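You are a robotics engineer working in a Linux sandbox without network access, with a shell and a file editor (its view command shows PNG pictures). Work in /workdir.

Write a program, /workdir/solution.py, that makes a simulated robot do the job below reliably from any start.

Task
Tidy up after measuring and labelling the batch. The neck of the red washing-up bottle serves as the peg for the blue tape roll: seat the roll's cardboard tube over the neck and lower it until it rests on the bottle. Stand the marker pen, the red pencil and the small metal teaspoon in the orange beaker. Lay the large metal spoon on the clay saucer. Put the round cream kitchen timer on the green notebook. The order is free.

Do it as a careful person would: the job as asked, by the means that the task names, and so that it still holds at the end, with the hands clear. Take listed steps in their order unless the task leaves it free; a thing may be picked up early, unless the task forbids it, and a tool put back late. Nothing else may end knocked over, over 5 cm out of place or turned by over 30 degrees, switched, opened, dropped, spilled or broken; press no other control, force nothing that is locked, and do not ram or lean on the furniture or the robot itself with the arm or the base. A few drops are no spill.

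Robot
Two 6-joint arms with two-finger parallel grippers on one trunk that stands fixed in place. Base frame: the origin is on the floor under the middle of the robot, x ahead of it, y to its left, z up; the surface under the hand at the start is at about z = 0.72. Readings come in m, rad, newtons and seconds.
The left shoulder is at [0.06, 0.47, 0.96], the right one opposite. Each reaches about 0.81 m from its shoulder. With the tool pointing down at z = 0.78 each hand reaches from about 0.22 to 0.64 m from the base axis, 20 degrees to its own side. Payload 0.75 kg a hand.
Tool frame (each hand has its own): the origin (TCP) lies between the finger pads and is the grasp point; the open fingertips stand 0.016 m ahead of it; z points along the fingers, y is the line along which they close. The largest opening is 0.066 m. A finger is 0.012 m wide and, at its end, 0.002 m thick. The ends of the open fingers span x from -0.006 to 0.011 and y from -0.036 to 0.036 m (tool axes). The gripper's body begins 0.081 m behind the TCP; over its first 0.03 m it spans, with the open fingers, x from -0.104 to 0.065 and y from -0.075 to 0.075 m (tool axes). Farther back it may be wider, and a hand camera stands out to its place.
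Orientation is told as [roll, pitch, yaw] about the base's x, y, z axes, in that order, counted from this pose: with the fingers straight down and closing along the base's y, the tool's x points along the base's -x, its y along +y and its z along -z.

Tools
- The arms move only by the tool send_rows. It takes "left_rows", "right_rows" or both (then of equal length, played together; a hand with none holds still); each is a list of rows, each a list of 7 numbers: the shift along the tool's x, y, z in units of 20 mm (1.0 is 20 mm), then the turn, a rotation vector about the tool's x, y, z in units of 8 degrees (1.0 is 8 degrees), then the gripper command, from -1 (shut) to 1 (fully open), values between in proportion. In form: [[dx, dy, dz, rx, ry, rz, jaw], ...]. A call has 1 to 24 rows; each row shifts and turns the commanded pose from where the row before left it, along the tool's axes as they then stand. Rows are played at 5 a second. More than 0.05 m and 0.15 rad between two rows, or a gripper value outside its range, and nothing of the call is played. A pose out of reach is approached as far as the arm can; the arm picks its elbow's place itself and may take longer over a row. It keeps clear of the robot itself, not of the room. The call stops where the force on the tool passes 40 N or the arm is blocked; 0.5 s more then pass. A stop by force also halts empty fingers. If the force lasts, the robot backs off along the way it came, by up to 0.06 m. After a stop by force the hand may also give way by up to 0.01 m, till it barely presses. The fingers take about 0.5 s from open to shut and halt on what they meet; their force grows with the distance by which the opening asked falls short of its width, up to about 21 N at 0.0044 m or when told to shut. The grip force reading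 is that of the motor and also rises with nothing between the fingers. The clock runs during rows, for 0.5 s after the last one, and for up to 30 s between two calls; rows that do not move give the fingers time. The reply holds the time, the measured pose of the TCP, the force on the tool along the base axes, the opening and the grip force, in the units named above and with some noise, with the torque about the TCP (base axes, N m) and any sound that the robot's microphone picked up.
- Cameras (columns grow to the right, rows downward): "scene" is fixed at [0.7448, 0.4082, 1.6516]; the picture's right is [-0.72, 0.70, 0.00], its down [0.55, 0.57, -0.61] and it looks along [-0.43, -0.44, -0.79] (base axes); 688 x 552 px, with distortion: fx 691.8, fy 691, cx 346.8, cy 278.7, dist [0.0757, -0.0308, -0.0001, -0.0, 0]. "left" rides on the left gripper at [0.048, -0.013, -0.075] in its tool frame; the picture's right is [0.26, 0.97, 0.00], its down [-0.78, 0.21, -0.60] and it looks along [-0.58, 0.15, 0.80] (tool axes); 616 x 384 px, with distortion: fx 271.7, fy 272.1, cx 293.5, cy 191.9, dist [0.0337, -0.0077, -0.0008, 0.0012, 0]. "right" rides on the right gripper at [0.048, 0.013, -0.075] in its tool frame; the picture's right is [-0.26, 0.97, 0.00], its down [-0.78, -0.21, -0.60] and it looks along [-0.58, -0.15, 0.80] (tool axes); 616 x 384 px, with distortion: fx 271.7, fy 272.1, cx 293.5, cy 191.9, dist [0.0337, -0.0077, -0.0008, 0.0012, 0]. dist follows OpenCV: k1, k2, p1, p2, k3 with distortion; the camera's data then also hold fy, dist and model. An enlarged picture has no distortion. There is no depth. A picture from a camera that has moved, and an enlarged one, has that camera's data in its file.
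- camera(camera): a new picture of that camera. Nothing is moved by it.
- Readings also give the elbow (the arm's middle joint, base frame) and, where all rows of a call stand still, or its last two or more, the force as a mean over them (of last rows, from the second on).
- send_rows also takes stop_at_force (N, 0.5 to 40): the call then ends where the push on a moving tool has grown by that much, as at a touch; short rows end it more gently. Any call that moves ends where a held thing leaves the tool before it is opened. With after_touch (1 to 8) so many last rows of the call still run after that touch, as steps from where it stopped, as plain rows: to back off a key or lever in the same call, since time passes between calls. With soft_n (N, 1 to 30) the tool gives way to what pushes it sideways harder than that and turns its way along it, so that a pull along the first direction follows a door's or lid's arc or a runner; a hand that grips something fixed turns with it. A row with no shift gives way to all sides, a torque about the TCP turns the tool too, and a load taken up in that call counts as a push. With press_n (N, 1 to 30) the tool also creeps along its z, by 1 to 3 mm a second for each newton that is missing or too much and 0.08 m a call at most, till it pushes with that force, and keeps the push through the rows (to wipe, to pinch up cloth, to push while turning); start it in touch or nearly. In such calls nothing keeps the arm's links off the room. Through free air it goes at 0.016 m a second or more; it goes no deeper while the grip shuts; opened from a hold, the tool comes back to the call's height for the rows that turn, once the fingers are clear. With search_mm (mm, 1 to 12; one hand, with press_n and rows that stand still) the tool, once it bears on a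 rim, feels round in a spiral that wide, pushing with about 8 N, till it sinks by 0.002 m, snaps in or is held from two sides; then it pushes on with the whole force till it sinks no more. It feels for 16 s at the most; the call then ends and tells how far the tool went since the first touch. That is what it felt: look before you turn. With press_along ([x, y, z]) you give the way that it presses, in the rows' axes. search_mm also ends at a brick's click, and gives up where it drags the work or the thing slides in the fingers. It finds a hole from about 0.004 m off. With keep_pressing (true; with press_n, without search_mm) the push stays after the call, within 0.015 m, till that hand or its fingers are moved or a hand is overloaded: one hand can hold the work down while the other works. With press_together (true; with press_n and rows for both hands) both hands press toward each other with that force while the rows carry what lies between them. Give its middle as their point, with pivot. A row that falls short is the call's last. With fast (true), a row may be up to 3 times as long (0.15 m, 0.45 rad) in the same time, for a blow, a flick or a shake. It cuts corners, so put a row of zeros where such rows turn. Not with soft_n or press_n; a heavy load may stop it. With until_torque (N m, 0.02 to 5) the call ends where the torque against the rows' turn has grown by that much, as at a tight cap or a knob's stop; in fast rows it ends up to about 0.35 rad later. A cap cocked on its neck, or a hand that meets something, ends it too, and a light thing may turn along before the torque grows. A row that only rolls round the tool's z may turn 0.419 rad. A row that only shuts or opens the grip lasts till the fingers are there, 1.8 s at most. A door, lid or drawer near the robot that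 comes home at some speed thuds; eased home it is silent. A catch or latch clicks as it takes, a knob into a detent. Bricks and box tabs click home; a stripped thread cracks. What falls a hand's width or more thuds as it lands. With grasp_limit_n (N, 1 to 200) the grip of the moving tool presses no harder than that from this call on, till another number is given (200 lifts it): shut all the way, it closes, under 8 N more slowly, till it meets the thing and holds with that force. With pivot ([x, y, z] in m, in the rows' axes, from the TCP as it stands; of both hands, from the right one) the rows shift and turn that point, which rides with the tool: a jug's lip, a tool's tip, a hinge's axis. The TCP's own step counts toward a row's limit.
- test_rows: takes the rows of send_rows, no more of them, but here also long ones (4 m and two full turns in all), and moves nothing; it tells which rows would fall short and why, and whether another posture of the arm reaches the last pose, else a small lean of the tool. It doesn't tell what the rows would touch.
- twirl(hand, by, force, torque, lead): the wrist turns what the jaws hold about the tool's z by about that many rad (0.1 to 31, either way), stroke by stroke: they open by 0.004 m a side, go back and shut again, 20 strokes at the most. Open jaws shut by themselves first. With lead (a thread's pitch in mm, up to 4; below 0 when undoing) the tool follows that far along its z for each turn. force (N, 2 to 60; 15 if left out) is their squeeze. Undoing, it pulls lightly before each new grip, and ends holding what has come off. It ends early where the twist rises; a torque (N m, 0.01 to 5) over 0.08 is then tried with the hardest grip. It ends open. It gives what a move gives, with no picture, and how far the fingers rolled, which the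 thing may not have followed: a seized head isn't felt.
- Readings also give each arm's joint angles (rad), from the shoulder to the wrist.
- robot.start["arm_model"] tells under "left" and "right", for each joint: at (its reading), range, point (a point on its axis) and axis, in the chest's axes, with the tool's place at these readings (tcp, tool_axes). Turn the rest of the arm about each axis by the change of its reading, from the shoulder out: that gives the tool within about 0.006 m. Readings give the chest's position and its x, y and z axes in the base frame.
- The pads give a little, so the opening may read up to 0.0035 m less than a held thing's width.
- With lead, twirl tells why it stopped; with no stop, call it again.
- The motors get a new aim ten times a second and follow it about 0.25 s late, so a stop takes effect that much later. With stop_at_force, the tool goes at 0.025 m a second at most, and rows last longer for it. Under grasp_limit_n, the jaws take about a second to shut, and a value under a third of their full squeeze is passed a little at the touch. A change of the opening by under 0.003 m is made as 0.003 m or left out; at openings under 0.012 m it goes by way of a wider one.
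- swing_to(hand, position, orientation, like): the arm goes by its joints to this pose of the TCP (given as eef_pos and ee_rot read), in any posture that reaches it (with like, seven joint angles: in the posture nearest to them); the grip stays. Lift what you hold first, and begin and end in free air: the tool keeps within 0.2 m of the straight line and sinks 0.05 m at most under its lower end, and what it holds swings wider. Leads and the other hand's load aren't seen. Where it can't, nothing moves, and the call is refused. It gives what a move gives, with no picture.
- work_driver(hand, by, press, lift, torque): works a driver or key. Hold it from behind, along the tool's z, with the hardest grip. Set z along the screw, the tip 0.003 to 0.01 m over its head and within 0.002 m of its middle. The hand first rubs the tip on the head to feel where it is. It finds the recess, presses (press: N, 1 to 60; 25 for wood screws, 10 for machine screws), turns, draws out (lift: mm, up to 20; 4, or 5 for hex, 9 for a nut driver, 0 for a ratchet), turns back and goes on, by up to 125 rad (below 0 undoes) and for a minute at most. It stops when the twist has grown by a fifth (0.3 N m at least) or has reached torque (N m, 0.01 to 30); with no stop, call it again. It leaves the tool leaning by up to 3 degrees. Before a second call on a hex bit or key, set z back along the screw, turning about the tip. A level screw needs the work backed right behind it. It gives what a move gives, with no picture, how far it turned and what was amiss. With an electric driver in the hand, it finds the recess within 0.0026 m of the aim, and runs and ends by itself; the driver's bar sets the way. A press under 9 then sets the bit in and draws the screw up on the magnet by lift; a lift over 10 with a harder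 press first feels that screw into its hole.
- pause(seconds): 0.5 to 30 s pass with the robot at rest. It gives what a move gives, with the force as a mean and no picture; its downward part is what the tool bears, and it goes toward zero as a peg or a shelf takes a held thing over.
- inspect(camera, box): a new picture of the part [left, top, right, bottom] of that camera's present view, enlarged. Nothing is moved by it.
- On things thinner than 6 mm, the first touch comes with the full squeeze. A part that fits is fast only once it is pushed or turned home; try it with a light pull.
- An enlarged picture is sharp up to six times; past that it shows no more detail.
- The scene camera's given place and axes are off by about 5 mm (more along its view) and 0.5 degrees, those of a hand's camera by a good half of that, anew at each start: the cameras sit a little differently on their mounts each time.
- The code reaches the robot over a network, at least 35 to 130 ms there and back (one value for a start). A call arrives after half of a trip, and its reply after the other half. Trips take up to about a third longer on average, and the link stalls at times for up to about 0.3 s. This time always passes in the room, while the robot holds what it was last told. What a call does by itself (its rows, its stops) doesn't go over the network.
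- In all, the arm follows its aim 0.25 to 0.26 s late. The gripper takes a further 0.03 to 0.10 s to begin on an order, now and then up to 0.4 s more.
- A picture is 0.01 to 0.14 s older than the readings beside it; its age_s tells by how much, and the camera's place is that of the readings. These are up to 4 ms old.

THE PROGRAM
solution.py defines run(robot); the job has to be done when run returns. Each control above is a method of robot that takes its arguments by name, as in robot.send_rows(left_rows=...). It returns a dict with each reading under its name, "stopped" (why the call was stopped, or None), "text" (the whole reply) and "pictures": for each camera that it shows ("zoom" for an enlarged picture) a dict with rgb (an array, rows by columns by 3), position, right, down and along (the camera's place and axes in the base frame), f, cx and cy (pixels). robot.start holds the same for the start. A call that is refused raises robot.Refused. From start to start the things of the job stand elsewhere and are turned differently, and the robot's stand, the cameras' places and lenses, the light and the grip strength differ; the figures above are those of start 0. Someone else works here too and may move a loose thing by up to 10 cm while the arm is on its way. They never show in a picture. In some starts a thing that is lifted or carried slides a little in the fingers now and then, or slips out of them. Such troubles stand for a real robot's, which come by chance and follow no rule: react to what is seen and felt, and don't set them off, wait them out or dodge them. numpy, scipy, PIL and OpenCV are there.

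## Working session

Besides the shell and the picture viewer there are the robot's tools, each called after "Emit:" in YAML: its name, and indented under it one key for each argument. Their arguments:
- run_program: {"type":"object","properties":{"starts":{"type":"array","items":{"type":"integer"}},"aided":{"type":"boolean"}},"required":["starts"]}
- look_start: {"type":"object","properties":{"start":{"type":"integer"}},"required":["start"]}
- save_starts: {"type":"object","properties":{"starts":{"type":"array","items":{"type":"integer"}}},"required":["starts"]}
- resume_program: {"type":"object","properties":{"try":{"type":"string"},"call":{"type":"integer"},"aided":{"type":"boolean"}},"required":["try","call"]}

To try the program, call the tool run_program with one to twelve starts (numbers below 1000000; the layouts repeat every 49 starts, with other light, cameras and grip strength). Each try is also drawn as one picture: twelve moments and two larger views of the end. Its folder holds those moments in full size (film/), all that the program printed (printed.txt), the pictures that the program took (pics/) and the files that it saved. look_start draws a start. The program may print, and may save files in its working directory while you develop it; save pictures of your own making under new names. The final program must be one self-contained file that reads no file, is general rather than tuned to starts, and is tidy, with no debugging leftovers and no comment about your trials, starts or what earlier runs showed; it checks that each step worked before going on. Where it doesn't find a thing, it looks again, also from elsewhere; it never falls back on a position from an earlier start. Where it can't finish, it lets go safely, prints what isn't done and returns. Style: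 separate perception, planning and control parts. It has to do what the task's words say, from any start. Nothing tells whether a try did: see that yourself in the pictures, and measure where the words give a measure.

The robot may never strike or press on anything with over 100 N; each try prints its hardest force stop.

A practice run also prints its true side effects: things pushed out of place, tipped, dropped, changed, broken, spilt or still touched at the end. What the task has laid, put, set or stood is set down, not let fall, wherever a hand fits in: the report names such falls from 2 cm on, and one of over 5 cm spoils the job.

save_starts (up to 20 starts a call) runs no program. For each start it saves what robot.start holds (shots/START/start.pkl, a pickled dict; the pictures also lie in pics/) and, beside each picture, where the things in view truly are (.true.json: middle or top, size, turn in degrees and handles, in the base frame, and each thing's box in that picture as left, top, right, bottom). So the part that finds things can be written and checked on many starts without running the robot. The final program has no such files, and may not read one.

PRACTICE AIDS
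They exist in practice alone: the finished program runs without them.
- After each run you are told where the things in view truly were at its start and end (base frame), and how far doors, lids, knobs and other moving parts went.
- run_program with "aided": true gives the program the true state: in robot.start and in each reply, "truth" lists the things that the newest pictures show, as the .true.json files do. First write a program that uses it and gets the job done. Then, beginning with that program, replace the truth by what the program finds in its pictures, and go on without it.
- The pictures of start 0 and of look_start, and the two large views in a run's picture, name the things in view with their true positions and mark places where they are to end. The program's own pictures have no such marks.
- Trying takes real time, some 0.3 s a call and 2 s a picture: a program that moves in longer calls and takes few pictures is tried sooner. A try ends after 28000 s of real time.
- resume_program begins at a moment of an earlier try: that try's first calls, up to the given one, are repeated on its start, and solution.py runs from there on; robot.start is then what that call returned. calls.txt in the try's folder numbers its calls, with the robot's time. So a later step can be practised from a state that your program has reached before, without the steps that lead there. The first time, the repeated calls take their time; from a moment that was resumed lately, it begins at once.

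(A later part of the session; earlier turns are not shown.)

```bash
cd /workdir && ls . src dev runs && cat src/p0_head.py src/p1_kin.py
```

```text
.:
__pycache__
build.sh
dev
pics
runs
shots
solution.py
src
start0

dev:
__pycache__
b.png
chk.py
collect.py
fitk.py
g.png
geo.py
h.png
kin.py
lib.py
m.png
m0.png
m1.png
m12.png
m6.png
mont.py
mos.png
reg.py
t1.py
t10.py
t2.py
t3.py
t4.py
t5.py
t6.py
t7.py
t8.py
t9.py
z10.png
z3.png

runs:
002_start12
003_start10
003_start3
004_start5
005_start5
006_start0
007_start1
007_start2
007_start3
007_start4
008_start5
008_start6

src:
p0_head.py
p1_kin.py
p2_view.py
p4_space.py
p6_ctrl.py
"""Tidy the table: tape roll on the bottle, pens and teaspoon in the beaker, spoon on the saucer, timer on the notebook."""
from dataclasses import dataclass, field, replace
from itertools import product

import cv2
import numpy as np
from scipy import ndimage
from scipy.optimize import least_squares, minimize
from scipy.spatial.transform import Rotation

TABLE = 0.72
SIDES = ("left", "right")
EX, EY, UP = np.eye(3)
DOWN = np.diag([-1.0, 1.0, -1.0])


class Trouble(Exception):
    """A step did not work out; the job looks again and retries."""


class Stopped(Trouble):
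    """The robot ended a move early."""


# ======================================================================================
# Geometry
# ======================================================================================

def turn(axis, angle):
    """Rotation matrices about the x (0), y (1) or z (2) axis for any array of angles."""
    angle = np.asarray(angle, float)
    i, j = (axis + 1) % 3, (axis + 2) % 3
    R = np.zeros(angle.shape + (3, 3))
    R[..., axis, axis] = 1
    R[..., i, i] = R[..., j, j] = np.cos(angle)
    R[..., j, i] = np.sin(angle)
    R[..., i, j] = -np.sin(angle)
    return R


def from_rotvec(v):
    return Rotation.from_rotvec(v).as_matrix()


def to_rotvec(R):
    return Rotation.from_matrix(R).as_rotvec()


def wrap(angle):
    return (angle + np.pi) % (2 * np.pi) - np.pi


def norm(v):
    return np.linalg.norm(v, axis=-1)


def unit(v):
    return v / np.maximum(norm(v), 1e-12)[..., None]


def bearing(v):
    return np.arctan2(v[..., 1], v[..., 0])


def pose(R, p):
    """Homogeneous 4 x 4 poses from rotations and positions (broadcast)."""
    R, p = np.asarray(R, float), np.asarray(p, float)
    T = np.zeros(np.broadcast_shapes(R.shape[:-2], p.shape[:-1]) + (4, 4))
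    T[..., :3, :3], T[..., :3, 3], T[..., 3, 3] = R, p, 1
    return T


def shift(p):
    return pose(np.eye(3), p)


def inverse(T):
    Rt = np.swapaxes(T[..., :3, :3], -1, -2)
    return pose(Rt, -(Rt @ T[..., :3, 3:])[..., 0])


def apply(T, points):
    """Points (n, 3) carried by poses (..., 4, 4), giving (..., n, 3)."""
    return points @ np.swapaxes(T[..., :3, :3], -1, -2) + T[..., None, :3, 3]


def nudged(T, twist):
    """The pose turned about its own origin and shifted, both along the base axes."""
    return pose(from_rotvec(twist[:3]) @ T[:3, :3], T[:3, 3] + twist[3:])


def twist_between(A, B):
    """The twist that nudges pose A into pose B."""
    spin = to_rotvec(B[..., :3, :3] @ np.swapaxes(A[..., :3, :3], -1, -2))
    return np.concatenate([spin, B[..., :3, 3] - A[..., :3, 3]], -1)


def tool_axes(heading, lean, spin=0.0):
    """Tool axes that lean from straight down toward a heading, spun about the fingers."""
    return turn(2, heading) @ turn(1, -np.asarray(lean, float)) @ DOWN @ turn(2, spin)


def combinations(*values):
    """Every combination of the given values, as one flat array for each of them."""
    return [g.ravel() for g in np.meshgrid(*values, indexing="ij")]


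def circle(count):
    a = np.linspace(0, 2 * np.pi, count, endpoint=False)
    return np.c_[np.cos(a), np.sin(a), np.zeros(count)]


# ======================================================================================
# Robot model
# ======================================================================================

FULL_OPENING = 0.066
TIP = 0.016


class Kinematics:
    """One arm. The errors hold joint offsets, base shift and tilt, link lengths, sag and the camera's mount."""

    UPPER, FORE, TOOL = np.array([0.0595, 0.0, 0.3]), 0.3, 0.1997
    LOW = np.array([-1.9, -1.6, 0.42, -2.98, -1.7, -2.98])
    HIGH = np.array([1.9, 1.17, 2.9, 2.98, 2.1, 2.98])
    ERROR_COUNT = 23

    def __init__(self, shoulder, errors=None):
        e = np.zeros(self.ERROR_COUNT) if errors is None else errors
        self.shoulder = np.asarray(shoulder, float)
        self.offsets = e[:6]
        self.base = pose(from_rotvec([e[9], e[10], 0]), self.shoulder + e[6:9])
        self.upper = self.UPPER * (1 + e[11] / norm(self.UPPER))
        self.fore = self.FORE + e[12]
        self.give = e[13:17]
        self.mount = e[17:23]

    def sag(self, q):
        """Extra bend of the joints under the arm's own weight."""
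        upper, fore = np.sin(q[..., 1] + 0.2), np.sin(q[..., 1] + q[..., 2])
        along = np.cos(q[..., 1] + q[..., 2])
        hand = fore * np.cos(q[..., 4]) + along * np.sin(q[..., 4]) * np.cos(q[..., 3])
        roll = -fore * np.sin(q[..., 4]) * np.sin(q[..., 3])
        pitch = fore * np.cos(q[..., 4]) * np.cos(q[..., 3]) + along * np.sin(q[..., 4])
        elbow = fore + 0.2 * hand
        bend = np.zeros(q.shape)
        bend[..., 1:5] = np.stack([1.6 * upper + elbow, elbow, roll, pitch], -1) * self.give
        return bend

    def chain(self, q):
        """Elbow, wrist and tool pose for joint readings (..., 6)."""
        q = np.asarray(q, float) + self.offsets
        q = q + self.sag(q)
        R = self.base[:3, :3] @ turn(2, q[..., 0]) @ turn(1, q[..., 1])
        elbow = self.base[:3, 3] + R @ self.upper
        R = R @ turn(1, q[..., 2])
        wrist = elbow + R[..., 2] * self.fore
        R = R @ turn(2, q[..., 3]) @ turn(1, q[..., 4]) @ turn(2, q[..., 5])
        return elbow, wrist, pose(R, wrist + R[..., 2] * self.TOOL)

    def forward(self, q):
        return self.chain(q)[2]

    def solve(self, T):
        """Both wrist postures (..., 2, 6) that reach the poses; out of reach gives a straight elbow."""
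        T = inverse(self.base) @ T
        w = T[..., :3, 3] - T[..., :3, 2] * self.TOOL
        out, a, b = np.hypot(w[..., 0], w[..., 1]), norm(self.upper), self.fore
        bend = np.arccos(np.clip((norm(w) ** 2 - a * a - b * b) / (2 * a * b), -1, 1))
        crank = np.arctan2(self.upper[0], self.upper[2])
        q0 = np.arctan2(w[..., 1], w[..., 0])
        q1 = np.arctan2(out, w[..., 2]) - np.arctan2(b * np.sin(bend), a + b * np.cos(bend)) - crank
        q2 = bend + crank
        M = np.swapaxes(turn(2, q0) @ turn(1, q1 + q2), -1, -2) @ T[..., :3, :3]
        q3, q5 = np.arctan2(M[..., 1, 2], M[..., 0, 2]), np.arctan2(M[..., 2, 1], -M[..., 2, 0])
        q4 = np.arccos(np.clip(M[..., 2, 2], -1, 1))
        q = np.stack([np.stack([q0, q1, q2, q3, q4, q5], -1),
                      np.stack([q0, q1, q2, q3 + np.pi, -q4, q5 + np.pi], -1)], -2)
        return wrap(q - self.sag(q) - self.offsets)

    def solve_near(self, T, near):
        """The posture next to a given one that reaches the pose, counted on from it without jumps."""
        step = wrap(self.solve(T) - np.asarray(near)[..., None, :])
        best = np.abs(step).sum(-1).argmin(-1)
        return near + np.take_along_axis(step, best[..., None, None], -2)[..., 0, :]

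    def margin(self, q):
        """How far the joints are from their limits (rad); below zero is out of reach."""
        return np.minimum(q - self.LOW, self.HIGH - q).min(-1)

    def jacobian(self, q):
        T = self.forward(np.vstack([q, q + 1e-4 * np.eye(6)]))
        return np.array([twist_between(T[0], B) for B in T[1:]]).T / 1e-4


def hand_balls(side, opening):
    """Balls (x, y, z, radius) in the tool frame that cover the fingers, and those for the rest of the hand."""
    fingers = []
    for back, sign in product((0.002, 0.009, 0.018, 0.029, 0.042, 0.056, 0.07), (-1, 1)):
        radius = min(0.001 + 0.17 * back, 0.011)
        half_width = 0.0053 + 0.31 * back - radius
        y = sign * (opening / 2 + 0.085 * back + radius)
        fingers += [(0.002 + k * half_width, y, TIP - back, radius) for k in (-1, 0, 1)]
    body = [(x, y, -0.091, 0.017) for x in (-0.011, 0.011) for y in np.linspace(-0.064, 0.064, 7)]
    body += [(0.051, -0.013 if side == "left" else 0.013, -0.084, 0.016), (0.03, 0, -0.09, 0.014),
             (-0.008, 0, -0.115, 0.036), (-0.05, 0, -0.122, 0.02), (-0.075, 0, -0.12, 0.027),
             (-0.092, -0.01, -0.108, 0.021), (-0.092, 0.01, -0.108, 0.021),
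             (0, 0, -0.155, 0.04), (0, 0, -0.2, 0.038)]
    return np.array(fingers), np.array(body)
```

```bash
cd /workdir && cat src/p2_view.py
```

```text
# ======================================================================================
# Perception: cameras
# ======================================================================================

def told_pose(picture):
    """A camera's pose as its picture reports it."""
    axes = np.array([picture["right"], picture["down"], picture["along"]], float).T
    return pose(Rotation.from_matrix(axes).as_matrix(), picture["position"])


def meet_plane(T, rays, z):
    """Where rays, given in the frame of a camera with pose T, meet a level plane."""
    d = rays @ T[:3, :3].T
    return T[:3, 3] + d * ((z - T[2, 3]) / np.minimum(d[..., 2], -1e-3))[..., None]


class View:
    """A picture with its lens, the best known pose of its camera and the pixels that no arm hides."""

    def __init__(self, picture, T):
        self.rgb, self.T = picture["rgb"], T
        self.focal = np.array([picture["f"], picture.get("fy", picture["f"])])
        self.centre = np.array([picture["cx"], picture["cy"]])
        self.lens = np.array(picture.get("dist", np.zeros(5)), float)
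        self.size = np.array(self.rgb.shape[1::-1])
        self.free = (self.rgb.any(2) if self.size[0] > 800 else np.ones(self.rgb.shape[:2])).astype(np.uint8)

    @property
    def eye(self):
        return self.T[:3, 3]

    def project(self, points):
        """Pixels of points in the base frame; what is behind or far beside the camera lands outside."""
        p = (points - self.eye) @ self.T[:3, :3]
        ahead = p[..., 2] > 0.3 * norm(p)
        x, y = (p[..., k] / np.where(ahead, p[..., 2], 1) for k in (0, 1))
        k1, k2, p1, p2 = self.lens[:4]
        r2 = x * x + y * y
        gain = 1 + k1 * np.minimum(r2, 3) + k2 * np.minimum(r2, 3) ** 2
        bent = np.stack([x * gain + 2 * p1 * x * y + p2 * (r2 + 2 * x * x),
                         y * gain + 2 * p2 * x * y + p1 * (r2 + 2 * y * y)], -1)
        return np.where(ahead[..., None], bent * self.focal + self.centre, -1e3)

    def rays(self, pixels):
        """Unit directions in the base frame through pixels (n, 2)."""
        flat = cv2.undistortPoints(((pixels - self.centre) / self.focal)[:, None], np.eye(3), self.lens)[:, 0]
        return unit(np.c_[flat, np.ones(len(flat))]) @ self.T[:3, :3].T

    def hide(self, balls):
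        """Mask what these balls (x, y, z, radius) cover."""
        offset = balls[:, :3] - self.eye
        apart = norm(offset) > balls[:, 3] + 0.01
        spread = np.arcsin(balls[apart, 3] / norm(offset[apart])) + 4 / self.focal[0]
        columns, rows = np.meshgrid(*(np.arange(2, n, 4) for n in self.size))
        rays = self.rays(np.c_[columns.ravel(), rows.ravel()])
        free = (rays @ unit(offset[apart]).T < np.cos(spread)).all(1).reshape(rows.shape)
        self.free &= cv2.resize(free.astype(np.uint8), tuple(self.size), interpolation=cv2.INTER_NEAREST)

    def sample(self, image, points):
        """An image of this view read at points (..., 3), and whether each point can be seen."""
        shape = points.shape[:-1]
        pixels = self.project(points).astype(np.float32).reshape(-1, 2)
        padded = np.pad(pixels, ((0, -len(pixels) % 1024), (0, 0))).reshape(-1, 1024, 2)
        values = cv2.remap(image, padded, None, cv2.INTER_LINEAR, borderMode=cv2.BORDER_REPLICATE)
        seen = cv2.remap(self.free, padded, None, cv2.INTER_NEAREST).ravel()[:len(pixels)] > 0
        values = values.reshape((-1,) + image.shape[2:])[:len(pixels)]
        return values.reshape(shape + image.shape[2:]), seen.reshape(shape)


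def stitched(pictures):
    """One picture from equally enlarged parts of the same camera's view."""
    centre = np.max([[p["cx"], p["cy"]] for p in pictures], axis=0)
    offsets = [centre - [p["cx"], p["cy"]] for p in pictures]
    size = np.max([o + p["rgb"].shape[1::-1] for o, p in zip(offsets, pictures)], axis=0).astype(int)
    canvas = np.zeros((size[1], size[0], 3), np.uint8)
    for picture, offset in zip(pictures, offsets):
        cv2.warpAffine(np.maximum(picture["rgb"], 1), np.c_[np.eye(2), offset], tuple(size), canvas,
                       cv2.INTER_LINEAR, cv2.BORDER_TRANSPARENT)
    return dict(pictures[0], rgb=canvas, cx=centre[0], cy=centre[1])


def raster(low, high, step, z=TABLE):
    """Points (rows, columns, 3) on a level plane."""
    x, y = np.meshgrid(*(np.arange(a, b, step) for a, b in zip(low, high)), indexing="ij")
    return np.dstack([x, y, np.full(x.shape, z)])


def blur(image, seen, sigma):
    """Gaussian mean over the pixels that are seen."""
    mask = seen.astype(np.float32)
    share = np.maximum(cv2.GaussianBlur(mask, (0, 0), sigma), 1e-3)
    if image.ndim == 3:
        mask, share = mask[..., None], share[..., None]
    return cv2.GaussianBlur(image.astype(np.float32) * mask, (0, 0), sigma) / share


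# ======================================================================================
# Perception: where the hands truly are
# ======================================================================================

class GrainMap:
    """The table's wood grain as the scene camera sees it. Hand pictures are matched against it."""

    HALF, STEP = 16, 0.001

    def __init__(self, view):
        self.camera = view.T
        self.points = raster((0.14, -0.7), (0.84, 0.5), self.STEP)
        colour, seen = view.sample(view.rgb, self.points)
        self.seen = seen & (self.points[..., 0] > 0.19) & self.woody(colour)
        self.grain = self.texture(colour, self.seen)
        self.rays = apply(inverse(self.camera), self.points)

    @staticmethod
    def woody(colour):
        colour = colour.astype(np.float32)
        wood = (colour.max(2) > 45) & (colour[..., 0] >= colour[..., 1] - 8) & (colour[..., 0] > colour[..., 2] + 3)
        return cv2.erode(wood.astype(np.uint8), np.ones((3, 3), np.uint8)) > 0

    @staticmethod
    def texture(colour, seen):
        level = np.log(colour[..., 1].astype(np.float32) + colour[..., 2] + 20)
        detail = blur(level, seen, 1.0) - blur(level, seen, 3.5)
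        return (detail / np.sqrt(blur(detail ** 2, seen, 6) + 1e-5) * seen).astype(np.float32)

    def match(self, view, scene, reach):
        """Rays of the hand's camera and of the scene camera to patches of grain that both show."""
        points = meet_plane(scene, self.rays, TABLE)
        colour, seen = view.sample(view.rgb, points)
        height = view.eye[2] - TABLE
        seen &= self.woody(colour) & (norm(points[..., :2] - view.eye[:2]) < max(2.0 * height, 0.25))
        grain, half, span = self.texture(colour, seen), self.HALF, self.HALF + reach
        usable = cv2.blur((seen & self.seen).astype(np.float32), (2 * half, 2 * half)) > 0.72
        spots = np.argwhere(usable[span:-span:8, span:-span:8]) * 8 + span
        own, other = [], []
        for i, j in spots[::len(spots) // 500 + 1]:
            fit = cv2.matchTemplate(self.grain[i - span:i + span + 1, j - span:j + span + 1],
                                    grain[i - half:i + half + 1, j - half:j + half + 1], cv2.TM_CCOEFF_NORMED)
            a, b = np.unravel_index(fit.argmax(), fit.shape)
            if fit[a, b] > 0.45 and 0 < min(a, b) and max(a, b) < 2 * reach:
                peak = [a - reach + summit(fit[a - 1:a + 2, b]), b - reach + summit(fit[a, b - 1:b + 2]), 0]
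                own.append(points[i, j])
                other.append(self.points[i, j] + np.multiply(peak, self.STEP))
        return (apply(inverse(view.T), np.reshape(own, (-1, 3))), apply(inverse(self.camera), np.reshape(other, (-1, 3))))

    def leave_out(self, points):
        """Do not match where a thing with these outer points covers the table."""
        cells = (meet_plane(self.camera, apply(inverse(self.camera), points), TABLE) - self.points[0, 0]) / self.STEP
        cover = cv2.fillConvexPoly(np.zeros(self.seen.shape, np.uint8), cv2.convexHull(np.ascontiguousarray(cells[:, [1, 0]], np.int32)), 1)
        self.seen &= cv2.dilate(cover, np.ones((9, 9), np.uint8)) == 0
        self.grain *= self.seen

    def register(self, view, scene, doubt):
        """Matched rays that agree on one pose of the hand's camera, or None. Doubt is the pose's error in m."""
        start, twist, doubt = view.T, np.zeros(6), max(doubt, 0.004)
        spread = np.r_[[doubt * 2.5] * 3, [doubt * 0.6] * 3]
        chance = np.random.default_rng(0)
        for reach in [r for r in (40, 24) if doubt > r / 2500] + [12, 5, 4]:
            own, other = self.match(view, scene, reach)
            if len(own) < 12:
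                view.T = start
                return None
            goal = meet_plane(scene, other, TABLE)

            def misses(x):
                return (meet_plane(nudged(start, x), own, TABLE) - goal)[:, :2] / 0.0005

            if reach > 10:
                miss = misses(twist)
                slope = np.stack([misses(twist + d) - miss for d in np.diag(spread) * 0.01], -1) * 100
                picks = chance.integers(len(own), size=(300, 3))
                A = slope[picks].reshape(-1, 6, 6)
                At = np.swapaxes(A, 1, 2)
                steps = -np.linalg.solve(At @ A + np.eye(6), At @ miss[picks].reshape(-1, 6, 1))[..., 0]
                agree = (norm(miss + np.einsum("nij,kj->kni", slope, steps)) < 5).sum(1)
                twist = twist + steps[agree.argmax()] * spread
            twist = least_squares(lambda x: np.r_[misses(x).ravel(), x / spread], twist,
                                  x_scale=spread, loss="cauchy", f_scale=2).x
            view.T = nudged(start, twist)
        good = np.flatnonzero(norm(misses(twist)) < 2)
        if len(good) < max(40, 0.35 * len(own)):
            view.T = start
            return None
        good = good[::max(5, len(good) // 60)]
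        return own[good], other[good]


def summit(three):
    """Offset of the top of the parabola through three samples."""
    bend = three[0] + three[2] - 2 * three[1]
    return (three[0] - three[2]) / (2 * bend) if bend < -1e-9 else 0.0


class Calibration:
    """Fits the errors of both arms and of the scene camera to all matched hand pictures at once."""

    SCENE_SPREAD = np.r_[[0.008] * 3, [0.006] * 3]
    ARM_SPREAD = np.r_[[0.035] * 6, [0.004] * 3, [0.004] * 2, [0.0015] * 2, [0.005] * 4, [0.004] * 3, [0.0035] * 3]
    LOOSE = np.r_[[0.0015] * 3, [0.0004] * 3]
    MATCH_NOISE = 0.0007

    def __init__(self, scene, shoulders, mounts):
        self.told_scene, self.shoulders, self.mounts = scene, shoulders, mounts
        self.spread = np.r_[self.SCENE_SPREAD, self.ARM_SPREAD, self.ARM_SPREAD]
        self.errors = np.zeros(len(self.spread))
        self.covariance = np.diag(self.spread ** 2)
        self.sightings = []

    def columns(self, side):
        return 6 + SIDES.index(side) * Kinematics.ERROR_COUNT + np.arange(Kinematics.ERROR_COUNT)

    @property
    def scene(self):
        return nudged(self.told_scene, self.errors[:6])

    def model(self, side):
        return Kinematics(self.shoulders[side], self.errors[self.columns(side)])

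    def camera(self, side, q, change=0.0):
        model = Kinematics(self.shoulders[side], self.errors[self.columns(side)] + change)
        return model.forward(q) @ nudged(self.mounts[side], model.mount)

    def camera_slope(self, side, q):
        """How the pose of a hand's camera moves (n, 6) with each error of its arm, for postures (n, 6)."""
        T = self.camera(side, q)
        moved = [self.camera(side, q, d) for d in 1e-5 * np.eye(Kinematics.ERROR_COUNT)]
        return np.stack([twist_between(T, M) for M in moved], -1) / 1e-5

    def doubt(self, side, q):
        """How far (m) a hand's camera may be from where it is thought to be, for one posture or many."""
        slope = np.zeros(q.shape[:-1] + (6, len(self.errors)))
        slope[..., self.columns(side)] = self.camera_slope(side, q)
        reach = self.camera(side, q)[..., :3, 3] - self.scene[:3, 3]
        slope[..., 2, 2] = slope[..., 3, 3] = slope[..., 4, 4] = -1
        slope[..., 3, 2], slope[..., 4, 2] = reach[..., 1], -reach[..., 0]
        variance = np.einsum("...ij,jk,...ik->...i", slope, self.covariance, slope)
        return np.sqrt(variance @ np.r_[[0.25 ** 2] * 3, [1.0] * 3])

    def add(self, side, q, own, other):
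        self.sightings.append((side, q, own, other))
        for trusted in (1, 1, 0, 0):
            self.improve(trusted)

    def improve(self, trusted=0):
        """One Gauss-Newton step. Each picture may be slightly off on its own, and stray ones count less."""
        normal, gradient = np.diag(self.spread ** -2.0), self.errors / self.spread ** 2
        for side in SIDES:
            mine = [s for s in self.sightings if s[0] == side]
            if not mine:
                continue
            q = np.array([s[1] for s in mine])
            for n, (T, slope, (_, _, own, other)) in enumerate(zip(self.camera(side, q), self.camera_slope(side, q), mine)):
                here, by_hand = self.footprint(T, own)
                there, by_scene = self.footprint(self.scene, other)
                J = np.zeros((len(here), len(self.errors)))
                J[:, :6], J[:, self.columns(side)] = -by_scene, by_hand @ slope
                loose = by_hand * self.LOOSE
                weight = np.linalg.inv(self.MATCH_NOISE ** 2 * np.eye(len(here)) + loose @ loose.T)
                if n < len(mine) - trusted:
                    weight /= max(1.0, norm(loose.T @ weight @ (here - there)) / 4) ** 2
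                normal += J.T @ weight @ J
                gradient += J.T @ weight @ (here - there)
        self.covariance = np.linalg.inv(normal)
        self.errors = self.errors - self.covariance @ gradient

    @staticmethod
    def footprint(T, rays):
        """Where rays meet the table (flat x, y pairs), and how that moves with the camera's pose."""
        at = [meet_plane(nudged(T, d), rays, TABLE)[:, :2].ravel() for d in np.vstack([np.zeros(6), 1e-6 * np.eye(6)])]
        return at[0], (np.array(at[1:]) - at[0]).T / 1e-6
```

```bash
cd /workdir && cat src/p4_space.py src/p6_ctrl.py
```

```text
# ======================================================================================
# Planning: free space and routes
# ======================================================================================

def prism(at, low, high, radius, hole=0.0, half=(0.0, 0.0), yaw=0.0):
    """An upright solid: a rectangle grown by a radius, hollow out to the radius of its hole."""
    return [at[0], at[1], yaw, half[0], half[1], radius, hole or -1.0, low, high]


def distance_to(prisms, points):
    """Signed distance from points (..., 3) to the nearest prism."""
    nearest = np.full(points.shape[:-1], 1.0, np.float32)
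    x, y, z = (np.ascontiguousarray(points[..., k], np.float32) for k in range(3))
    for px, py, yaw, half_x, half_y, radius, hole, low, high in np.float32(prisms):
        dx, dy = x - px, y - py
        if half_x or half_y:
            c, s = np.cos(yaw), np.sin(yaw)
            dx, dy = np.maximum(np.abs(c * dx + s * dy) - half_x, 0), np.maximum(np.abs(c * dy - s * dx) - half_y, 0)
        out = np.sqrt(dx * dx + dy * dy)
        side, up = np.maximum(out - radius, hole - out), np.maximum(low - z, z - high)
        outside = np.sqrt(np.maximum(side, 0) ** 2 + np.maximum(up, 0) ** 2)
        np.minimum(nearest, outside + np.minimum(np.maximum(side, up), 0), out=nearest)
    return nearest


def corners_of(prisms):
    """Points round the top and bottom edges of prisms."""
    points, ring = [], circle(24)
    for x, y, yaw, half_x, half_y, radius, _, low, high in prisms:
        edge = (ring * radius + np.sign(ring + 1e-9) * [half_x, half_y, 0]) @ turn(2, yaw).T
        points += [edge + [x, y, low], edge + [x, y, high]]
    return np.vstack(points)


ROBOT_STAND = [prism((-0.05, 0), 0.785, 0.835, 0.002, half=(0.22, 0.63)), prism((-0.2, 0), 0.8, 1.7, 0.04)]
NO_BALLS = np.zeros((0, 4))


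def carried(T, balls):
    """Balls (n, 4) carried by poses (..., 4, 4)."""
    centres = apply(T, balls[:, :3])
    return np.concatenate([centres, np.broadcast_to(balls[:, 3:], centres.shape[:-1] + (1,))], -1)


def link_balls(model, q):
    """Balls along the forearm and the upper arm."""
    elbow, wrist, _ = model.chain(q)
    share = np.array([0.15, 0.32, 0.5, 0.68, 0.85, 1.0])[:, None]
    fore = wrist[..., None, :] + share * (elbow - wrist)[..., None, :]
    upper = model.shoulder + share[1:] * (elbow - model.shoulder)[..., None, :]
    centres = np.concatenate([fore, upper], -2)
    return np.concatenate([centres, np.full(centres.shape[:-1] + (1,), 0.042)], -1)


@dataclass
class Space:
    """What one arm, with its jaws at some opening and perhaps a load, has to keep clear of."""

    side: str
    model: Kinematics
    prisms: list
    opening: float = FULL_OPENING
    load: np.ndarray = field(default_factory=lambda: NO_BALLS)

    def hand_clearance(self, T, tips_at_table=False):
        """Clearance of the hand and its load. At a grasp, the fingertips and the load may be at the table."""
        fingers, body = hand_balls(self.side, self.opening)
        balls = carried(T, np.vstack([fingers, self.load, body]))
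        own_base = [prism(self.model.shoulder, 0.8, 1.03, 0.075)]
        gaps = distance_to(self.prisms + ROBOT_STAND + own_base, balls[..., :3]) - balls[..., 3]
        above = balls[..., 2] - balls[..., 3] - TABLE
        if tips_at_table:
            above[..., :len(fingers) + len(self.load)] += 0.02
        return np.minimum(gaps, above).min(-1)

    def clearance(self, q, tips_at_table=False):
        links = link_balls(self.model, q)
        gaps = (distance_to(self.prisms + ROBOT_STAND, links[..., :3]) - links[..., 3]).min(-1)
        return np.minimum(gaps, self.hand_clearance(self.model.forward(q), tips_at_table))

    def route(self, start, goal, margin=0.03):
        """Corners of a short way through joint space that keeps the margin, or at its ends what they have."""
        ends = np.array([start, goal])
        room, spots = self.clearance(ends) - 0.002, self.model.forward(ends)[:, :3, 3]

        def clear(a, b):
            q = a + np.linspace(0, 1, int(effort(b - a) / 0.025) + 3)[:, None] * (b - a)
            away = norm(self.model.forward(q)[:, None, :3, 3] - spots)
            return (self.clearance(q) >= np.minimum(margin, (room + 0.15 * away).min(1))).all()

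        if clear(start, goal):
            return [goal]
        chance = np.random.default_rng(0)
        share = np.r_[np.zeros(60), np.ones(60), chance.uniform(0, 1, 280)][:, None]
        vias = start + share * (goal - start) + chance.uniform(0.1, 1, (400, 1)) * (
            chance.normal(size=(400, 6)) * [0.2, 0.25, 0.3, 0.15, 0.3, 0.15] - [0, 0.4, 0, 0, 0, 0])
        vias = vias[(self.model.margin(vias) > 0) & (self.clearance(vias) > margin)]
        vias = vias[np.argsort(effort(vias - start) + effort(vias - goal))][:120]
        outward, homeward = [], []
        for via in vias:
            leaves, arrives = clear(start, via), clear(via, goal)
            if leaves and arrives:
                return [via, goal]
            outward += [via] * int(leaves)
            homeward += [via] * int(arrives)
        pairs = sorted(product(outward, homeward), key=lambda p: effort(np.diff([start, *p, goal], axis=0)).sum())
        for first, second in pairs[:400]:
            if clear(first, second):
                return [first, second, goal]
        raise Trouble(f"no free way for the {self.side} arm")


def effort(step):
    """Roughly how far (m) a change of the joints moves the farthest part of the hand."""
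    return norm(step * np.array([0.6, 0.6, 0.45, 0.2, 0.22, 0.11]))


def line(model, q, T, step=0.01):
    """Postures that take the tool straight from posture q to pose T."""
    start = model.forward(q)
    twist = twist_between(start, T)
    count = int(max(norm(twist[3:]) / step, norm(twist[:3]) / (4 * step))) + 1
    path = [q]
    for share in np.arange(1, count + 1) / count:
        path.append(model.solve_near(nudged(start, twist * share), path[-1]))
    return np.array(path[1:])


def lookouts(space, lens, targets, count=4000):
    """Postures well clear of everything, and how many of the target points the hand's camera sees from each."""
    chance = np.random.default_rng(0)
    outward = 1 if space.side == "left" else -1
    spots = chance.uniform([0.25, -0.15, 0.82], [0.56, 0.36, 1.02], (count, 3)) * [1, outward, 1]
    heading = bearing(spots - space.model.shoulder) + chance.normal(0, 0.9, count)
    axes = tool_axes(heading, chance.uniform(0, 1.4, count), chance.uniform(-np.pi, np.pi, count))
    q = space.model.solve(pose(axes, spots)).reshape(-1, 6)
    q = q[(space.model.margin(q) > 0.08) & (np.abs(q[:, 2] - 1.7) < 0.75) & (np.abs(q[:, 3]) < 2.0)]
    q = q[space.clearance(q) > 0.055]
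    tool = space.model.forward(q)
    eye = (tool @ lens.T)[:, None, :3, 3]
    near = norm(targets[:, :2] - eye[..., :2]) < 1.8 * (eye[..., 2] - TABLE)
    return q, (lens.sample(lens.free, apply(inverse(tool), targets))[1] & near).sum(1)


# ======================================================================================
# Control
# ======================================================================================

class Arm:
    """Moves one arm by its joints, making up for the play that friction leaves in them."""

    SIGNS = {"left": np.array([-1, 1, 1, -1, 1, -1]), "right": np.ones(6)}
    SLACK = np.array([0.001, 0.001, 0.0012, 0.003, 0.003, 0.005])

    def __init__(self, rig, side):
        self.rig, self.side = rig, side
        self.shoulder = np.array([0.06, 0.47 if side == "left" else -0.47, 0.96])
        self.nominal = self.model = Kinematics(self.shoulder)
        self.aim, self.jaw = self.q, 1.0
        self.lag, self.adrift = self.usual_lag(self.q), False
        self.load = None

    def reading(self, name):
        return self.rig.reply[f"{self.side}_{name}"]

    @property
    def read_pose(self):
        return pose(Rotation.from_euler("xyz", self.reading("ee_rot")).as_matrix() @ DOWN, self.reading("eef_pos"))

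    @property
    def q(self):
        """Joint readings, sharpened by the finer reading of the tool's pose."""
        q = np.delete(self.reading("joint angles"), 2) * self.SIGNS[self.side]
        weight = np.r_[[1.0] * 3, [4.0] * 3]
        J = self.nominal.jacobian(q) * weight[:, None]
        miss = twist_between(self.nominal.forward(q), self.read_pose) * weight
        return q + np.linalg.solve(J.T @ J + 0.1 * np.eye(6), J.T @ miss)

    @property
    def pose(self):
        return self.model.forward(self.q)

    @property
    def opening(self):
        return self.reading("gripper_width")

    def rows(self, aims):
        T = self.nominal.forward(np.vstack([self.aim, aims]))
        step = inverse(T[:-1]) @ T[1:]
        return np.c_[step[:, :3, 3] / 0.02, to_rotvec(step[:, :3, :3]) / np.radians(8), np.full(len(step), self.jaw)]

    def play(self, aims, **options):
        """Send joint aims, one for each row."""
        for first in range(0, len(aims), 24):
            part = aims[first:first + 24]
            self.rig.call("send_rows", **{f"{self.side}_rows": self.rows(part).tolist()}, **options)
            self.aim = part[-1]
            if self.rig.reply["stopped"]:
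                self.aim, self.lag, self.adrift = self.q, self.usual_lag(self.q), True
                raise Stopped(f"the {self.side} arm was stopped: {self.rig.reply['stopped']}")

    @staticmethod
    def usual_lag(q):
        """Reading minus aim, for joints that last moved backward and forward. Friction grows with the load."""
        reach = abs(0.62 * np.sin(q[1] + 0.2) + 0.38 * np.sin(q[1] + q[2]))
        return np.array([[0.002, 0.010 + 0.026 * reach ** 2, 0.006, 0.004, 0.005, 0.004],
                         [-0.002, -0.009, -0.008, -0.004, -0.003, -0.004]])

    def follow(self, path, speed=0.2):
        """Go through postures at a speed (m/s), starting and ending softly."""
        corners = np.vstack([self.q, path])
        along = np.r_[0, np.cumsum(effort(np.diff(corners, axis=0)) + 1e-9)]
        count = int(1.25 * along[-1] / (0.2 * speed)) + 1
        pace = np.minimum(np.minimum(np.arange(count) + 0.5, count - 0.5 - np.arange(count)), 2.5)
        marks = np.cumsum(pace) / pace.sum() * along[-1]
        aims, reached, way = [self.aim], corners[0].copy(), np.zeros(6)
        for mark in marks:
            q = np.array([np.interp(mark, along, joint) for joint in corners.T])
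            moves = np.abs(q - reached) > self.SLACK
            way[moves], reached[moves] = np.sign(q - reached)[moves], q[moves]
            gone = np.clip(mark / 0.1 - 0.5, 0, 1)
            lag = (1 - gone) * self.lag + gone * self.usual_lag(q)
            aim = np.where(way == 0, aims[-1], reached - np.where(way > 0, lag[1], lag[0]))
            step = aim - aims[-1]
            twist = twist_between(*self.nominal.forward(np.array([aims[-1], aim])))
            parts = int(max(norm(twist[:3]) / 0.135, norm(twist[3:]) / 0.045, np.abs(step).max() / 0.2)) + 1
            aims += [aims[-1] + step * k / parts for k in range(1, parts + 1)]
        self.play(np.array(aims[1:]))
        surprise = np.where(way == 0, 0, self.q - self.aim - np.where(way > 0, lag[1], lag[0]))
        self.lag = lag + surprise
        self.rig.trace.append(dict(side=self.side, begin=corners[0], way=way, goal=corners[-1], aim=self.aim, q=self.q, speed=speed, reply=self.rig.reply))

    def settle(self, T, within=0.0012, tries=6):
        """Correct the last millimetres toward a pose; its position counts more than its turn."""
        weight = np.r_[[0.06] * 3, [1.0] * 3]
        for _ in range(tries):
            miss = twist_between(self.pose, T) * weight
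            if norm(miss[3:]) < within and norm(miss[:3]) < 1.5 * within:
                return
            J = self.model.jacobian(self.q) * weight[:, None]
            self.follow([self.q + np.linalg.solve(J.T @ J + 0.04 ** 2 * np.eye(6), J.T @ miss)], 0.05)

    def retake_aim(self):
        """After a stop the robot's aim is not known exactly; a swing to where the arm is sets it anew."""
        T = self.nominal.forward(self.aim)
        turned = Rotation.from_matrix(T[:3, :3] @ DOWN).as_euler("xyz")
        joints = np.insert(self.aim * self.SIGNS[self.side], 2, 0)
        self.rig.call("swing_to", hand=self.side, position=T[:3, 3].tolist(), orientation=turned.tolist(), like=joints.tolist())
        self.adrift = False

    def set_jaws(self, opening, **options):
        self.jaw = 2 * np.clip(opening / FULL_OPENING, 0, 1) - 1
        self.play(np.array([self.aim] * 2), **options)

    def balls(self):
        """Balls that cover the whole arm as it stands."""
        hand = carried(self.pose, np.vstack(hand_balls(self.side, self.opening)))
        return np.vstack([hand, link_balls(self.model, self.q)])


class Rig:
    """The robot: its arms, its cameras and what is known of their errors."""

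    def __init__(self, robot):
        self.robot, self.reply = robot, robot.start
        self.trace = []
        self.arms = {side: Arm(self, side) for side in SIDES}
        pictures = robot.start["pictures"]
        mounts = {side: inverse(arm.read_pose) @ told_pose(pictures[side]) for side, arm in self.arms.items()}
        shoulders = {side: arm.shoulder for side, arm in self.arms.items()}
        self.calibration = Calibration(told_pose(pictures["scene"]), shoulders, mounts)
        self.overview = View(pictures["scene"], self.calibration.scene)
        self.lenses = {side: View(pictures[side], mounts[side]) for side in SIDES}
        for side, lens in self.lenses.items():
            lens.hide(np.vstack(hand_balls(side, FULL_OPENING)))
        self.grain = None

    def call(self, name, **arguments):
        self.reply = getattr(self.robot, name)(**arguments)

    def masked(self, view):
        for arm in self.arms.values():
            view.hide(arm.balls())
        return view

    def scene_view(self, points, enlarged=None):
        """An enlarged scene picture round these points, put together from parts where one is too coarse."""
        pixels, size = self.overview.project(points), self.overview.size
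        pixels = np.clip(pixels[pixels[:, 0] > -999], 0, size)
        low, high = pixels.min(0), pixels.max(0)
        part = (size * np.clip(((high - low) / size).max(), 1 / 6, 1 / (enlarged or 1))).astype(int)
        starts = [np.linspace(a, b - s, int(np.ceil((b - a - s) / (s - 4))) + 1) if b - a > s + 1 else [(a + b - s) / 2]
                  for a, b, s in zip(low, high, part)]
        corners = [np.clip(corner, 0, size - part).astype(int) for corner in product(*starts)]
        counts = [((pixels >= c) & (pixels <= c + part)).all(1).sum() for c in corners]
        pictures = [self.robot.inspect(camera="scene", box=np.r_[c, c + part].tolist())["pictures"]["zoom"]
                    for c, count in zip(corners, counts) if count >= 0.1 * max(counts)]
        picture = stitched(pictures)
        self.trace.append(dict(camera="scene", picture=picture, reply=self.reply))
        return self.masked(View(picture, self.calibration.scene))

    def hand_view(self, arm):
        """A picture from a hand. Where it shows enough of the table, it also improves the calibration."""
        picture = self.robot.camera(camera=arm.side)["pictures"][arm.side]
        self.trace.append(dict(camera=arm.side, picture=picture, reply=self.reply))
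        view = self.masked(View(picture, self.calibration.camera(arm.side, arm.q)))
        rays = self.grain.register(view, self.calibration.scene, self.calibration.doubt(arm.side, arm.q))
        if rays:
            self.calibration.add(arm.side, arm.q, *rays)
            for each in self.arms.values():
                each.model = self.calibration.model(each.side)
        view.T, view.matched = self.calibration.camera(arm.side, arm.q), bool(rays)
        return view
```

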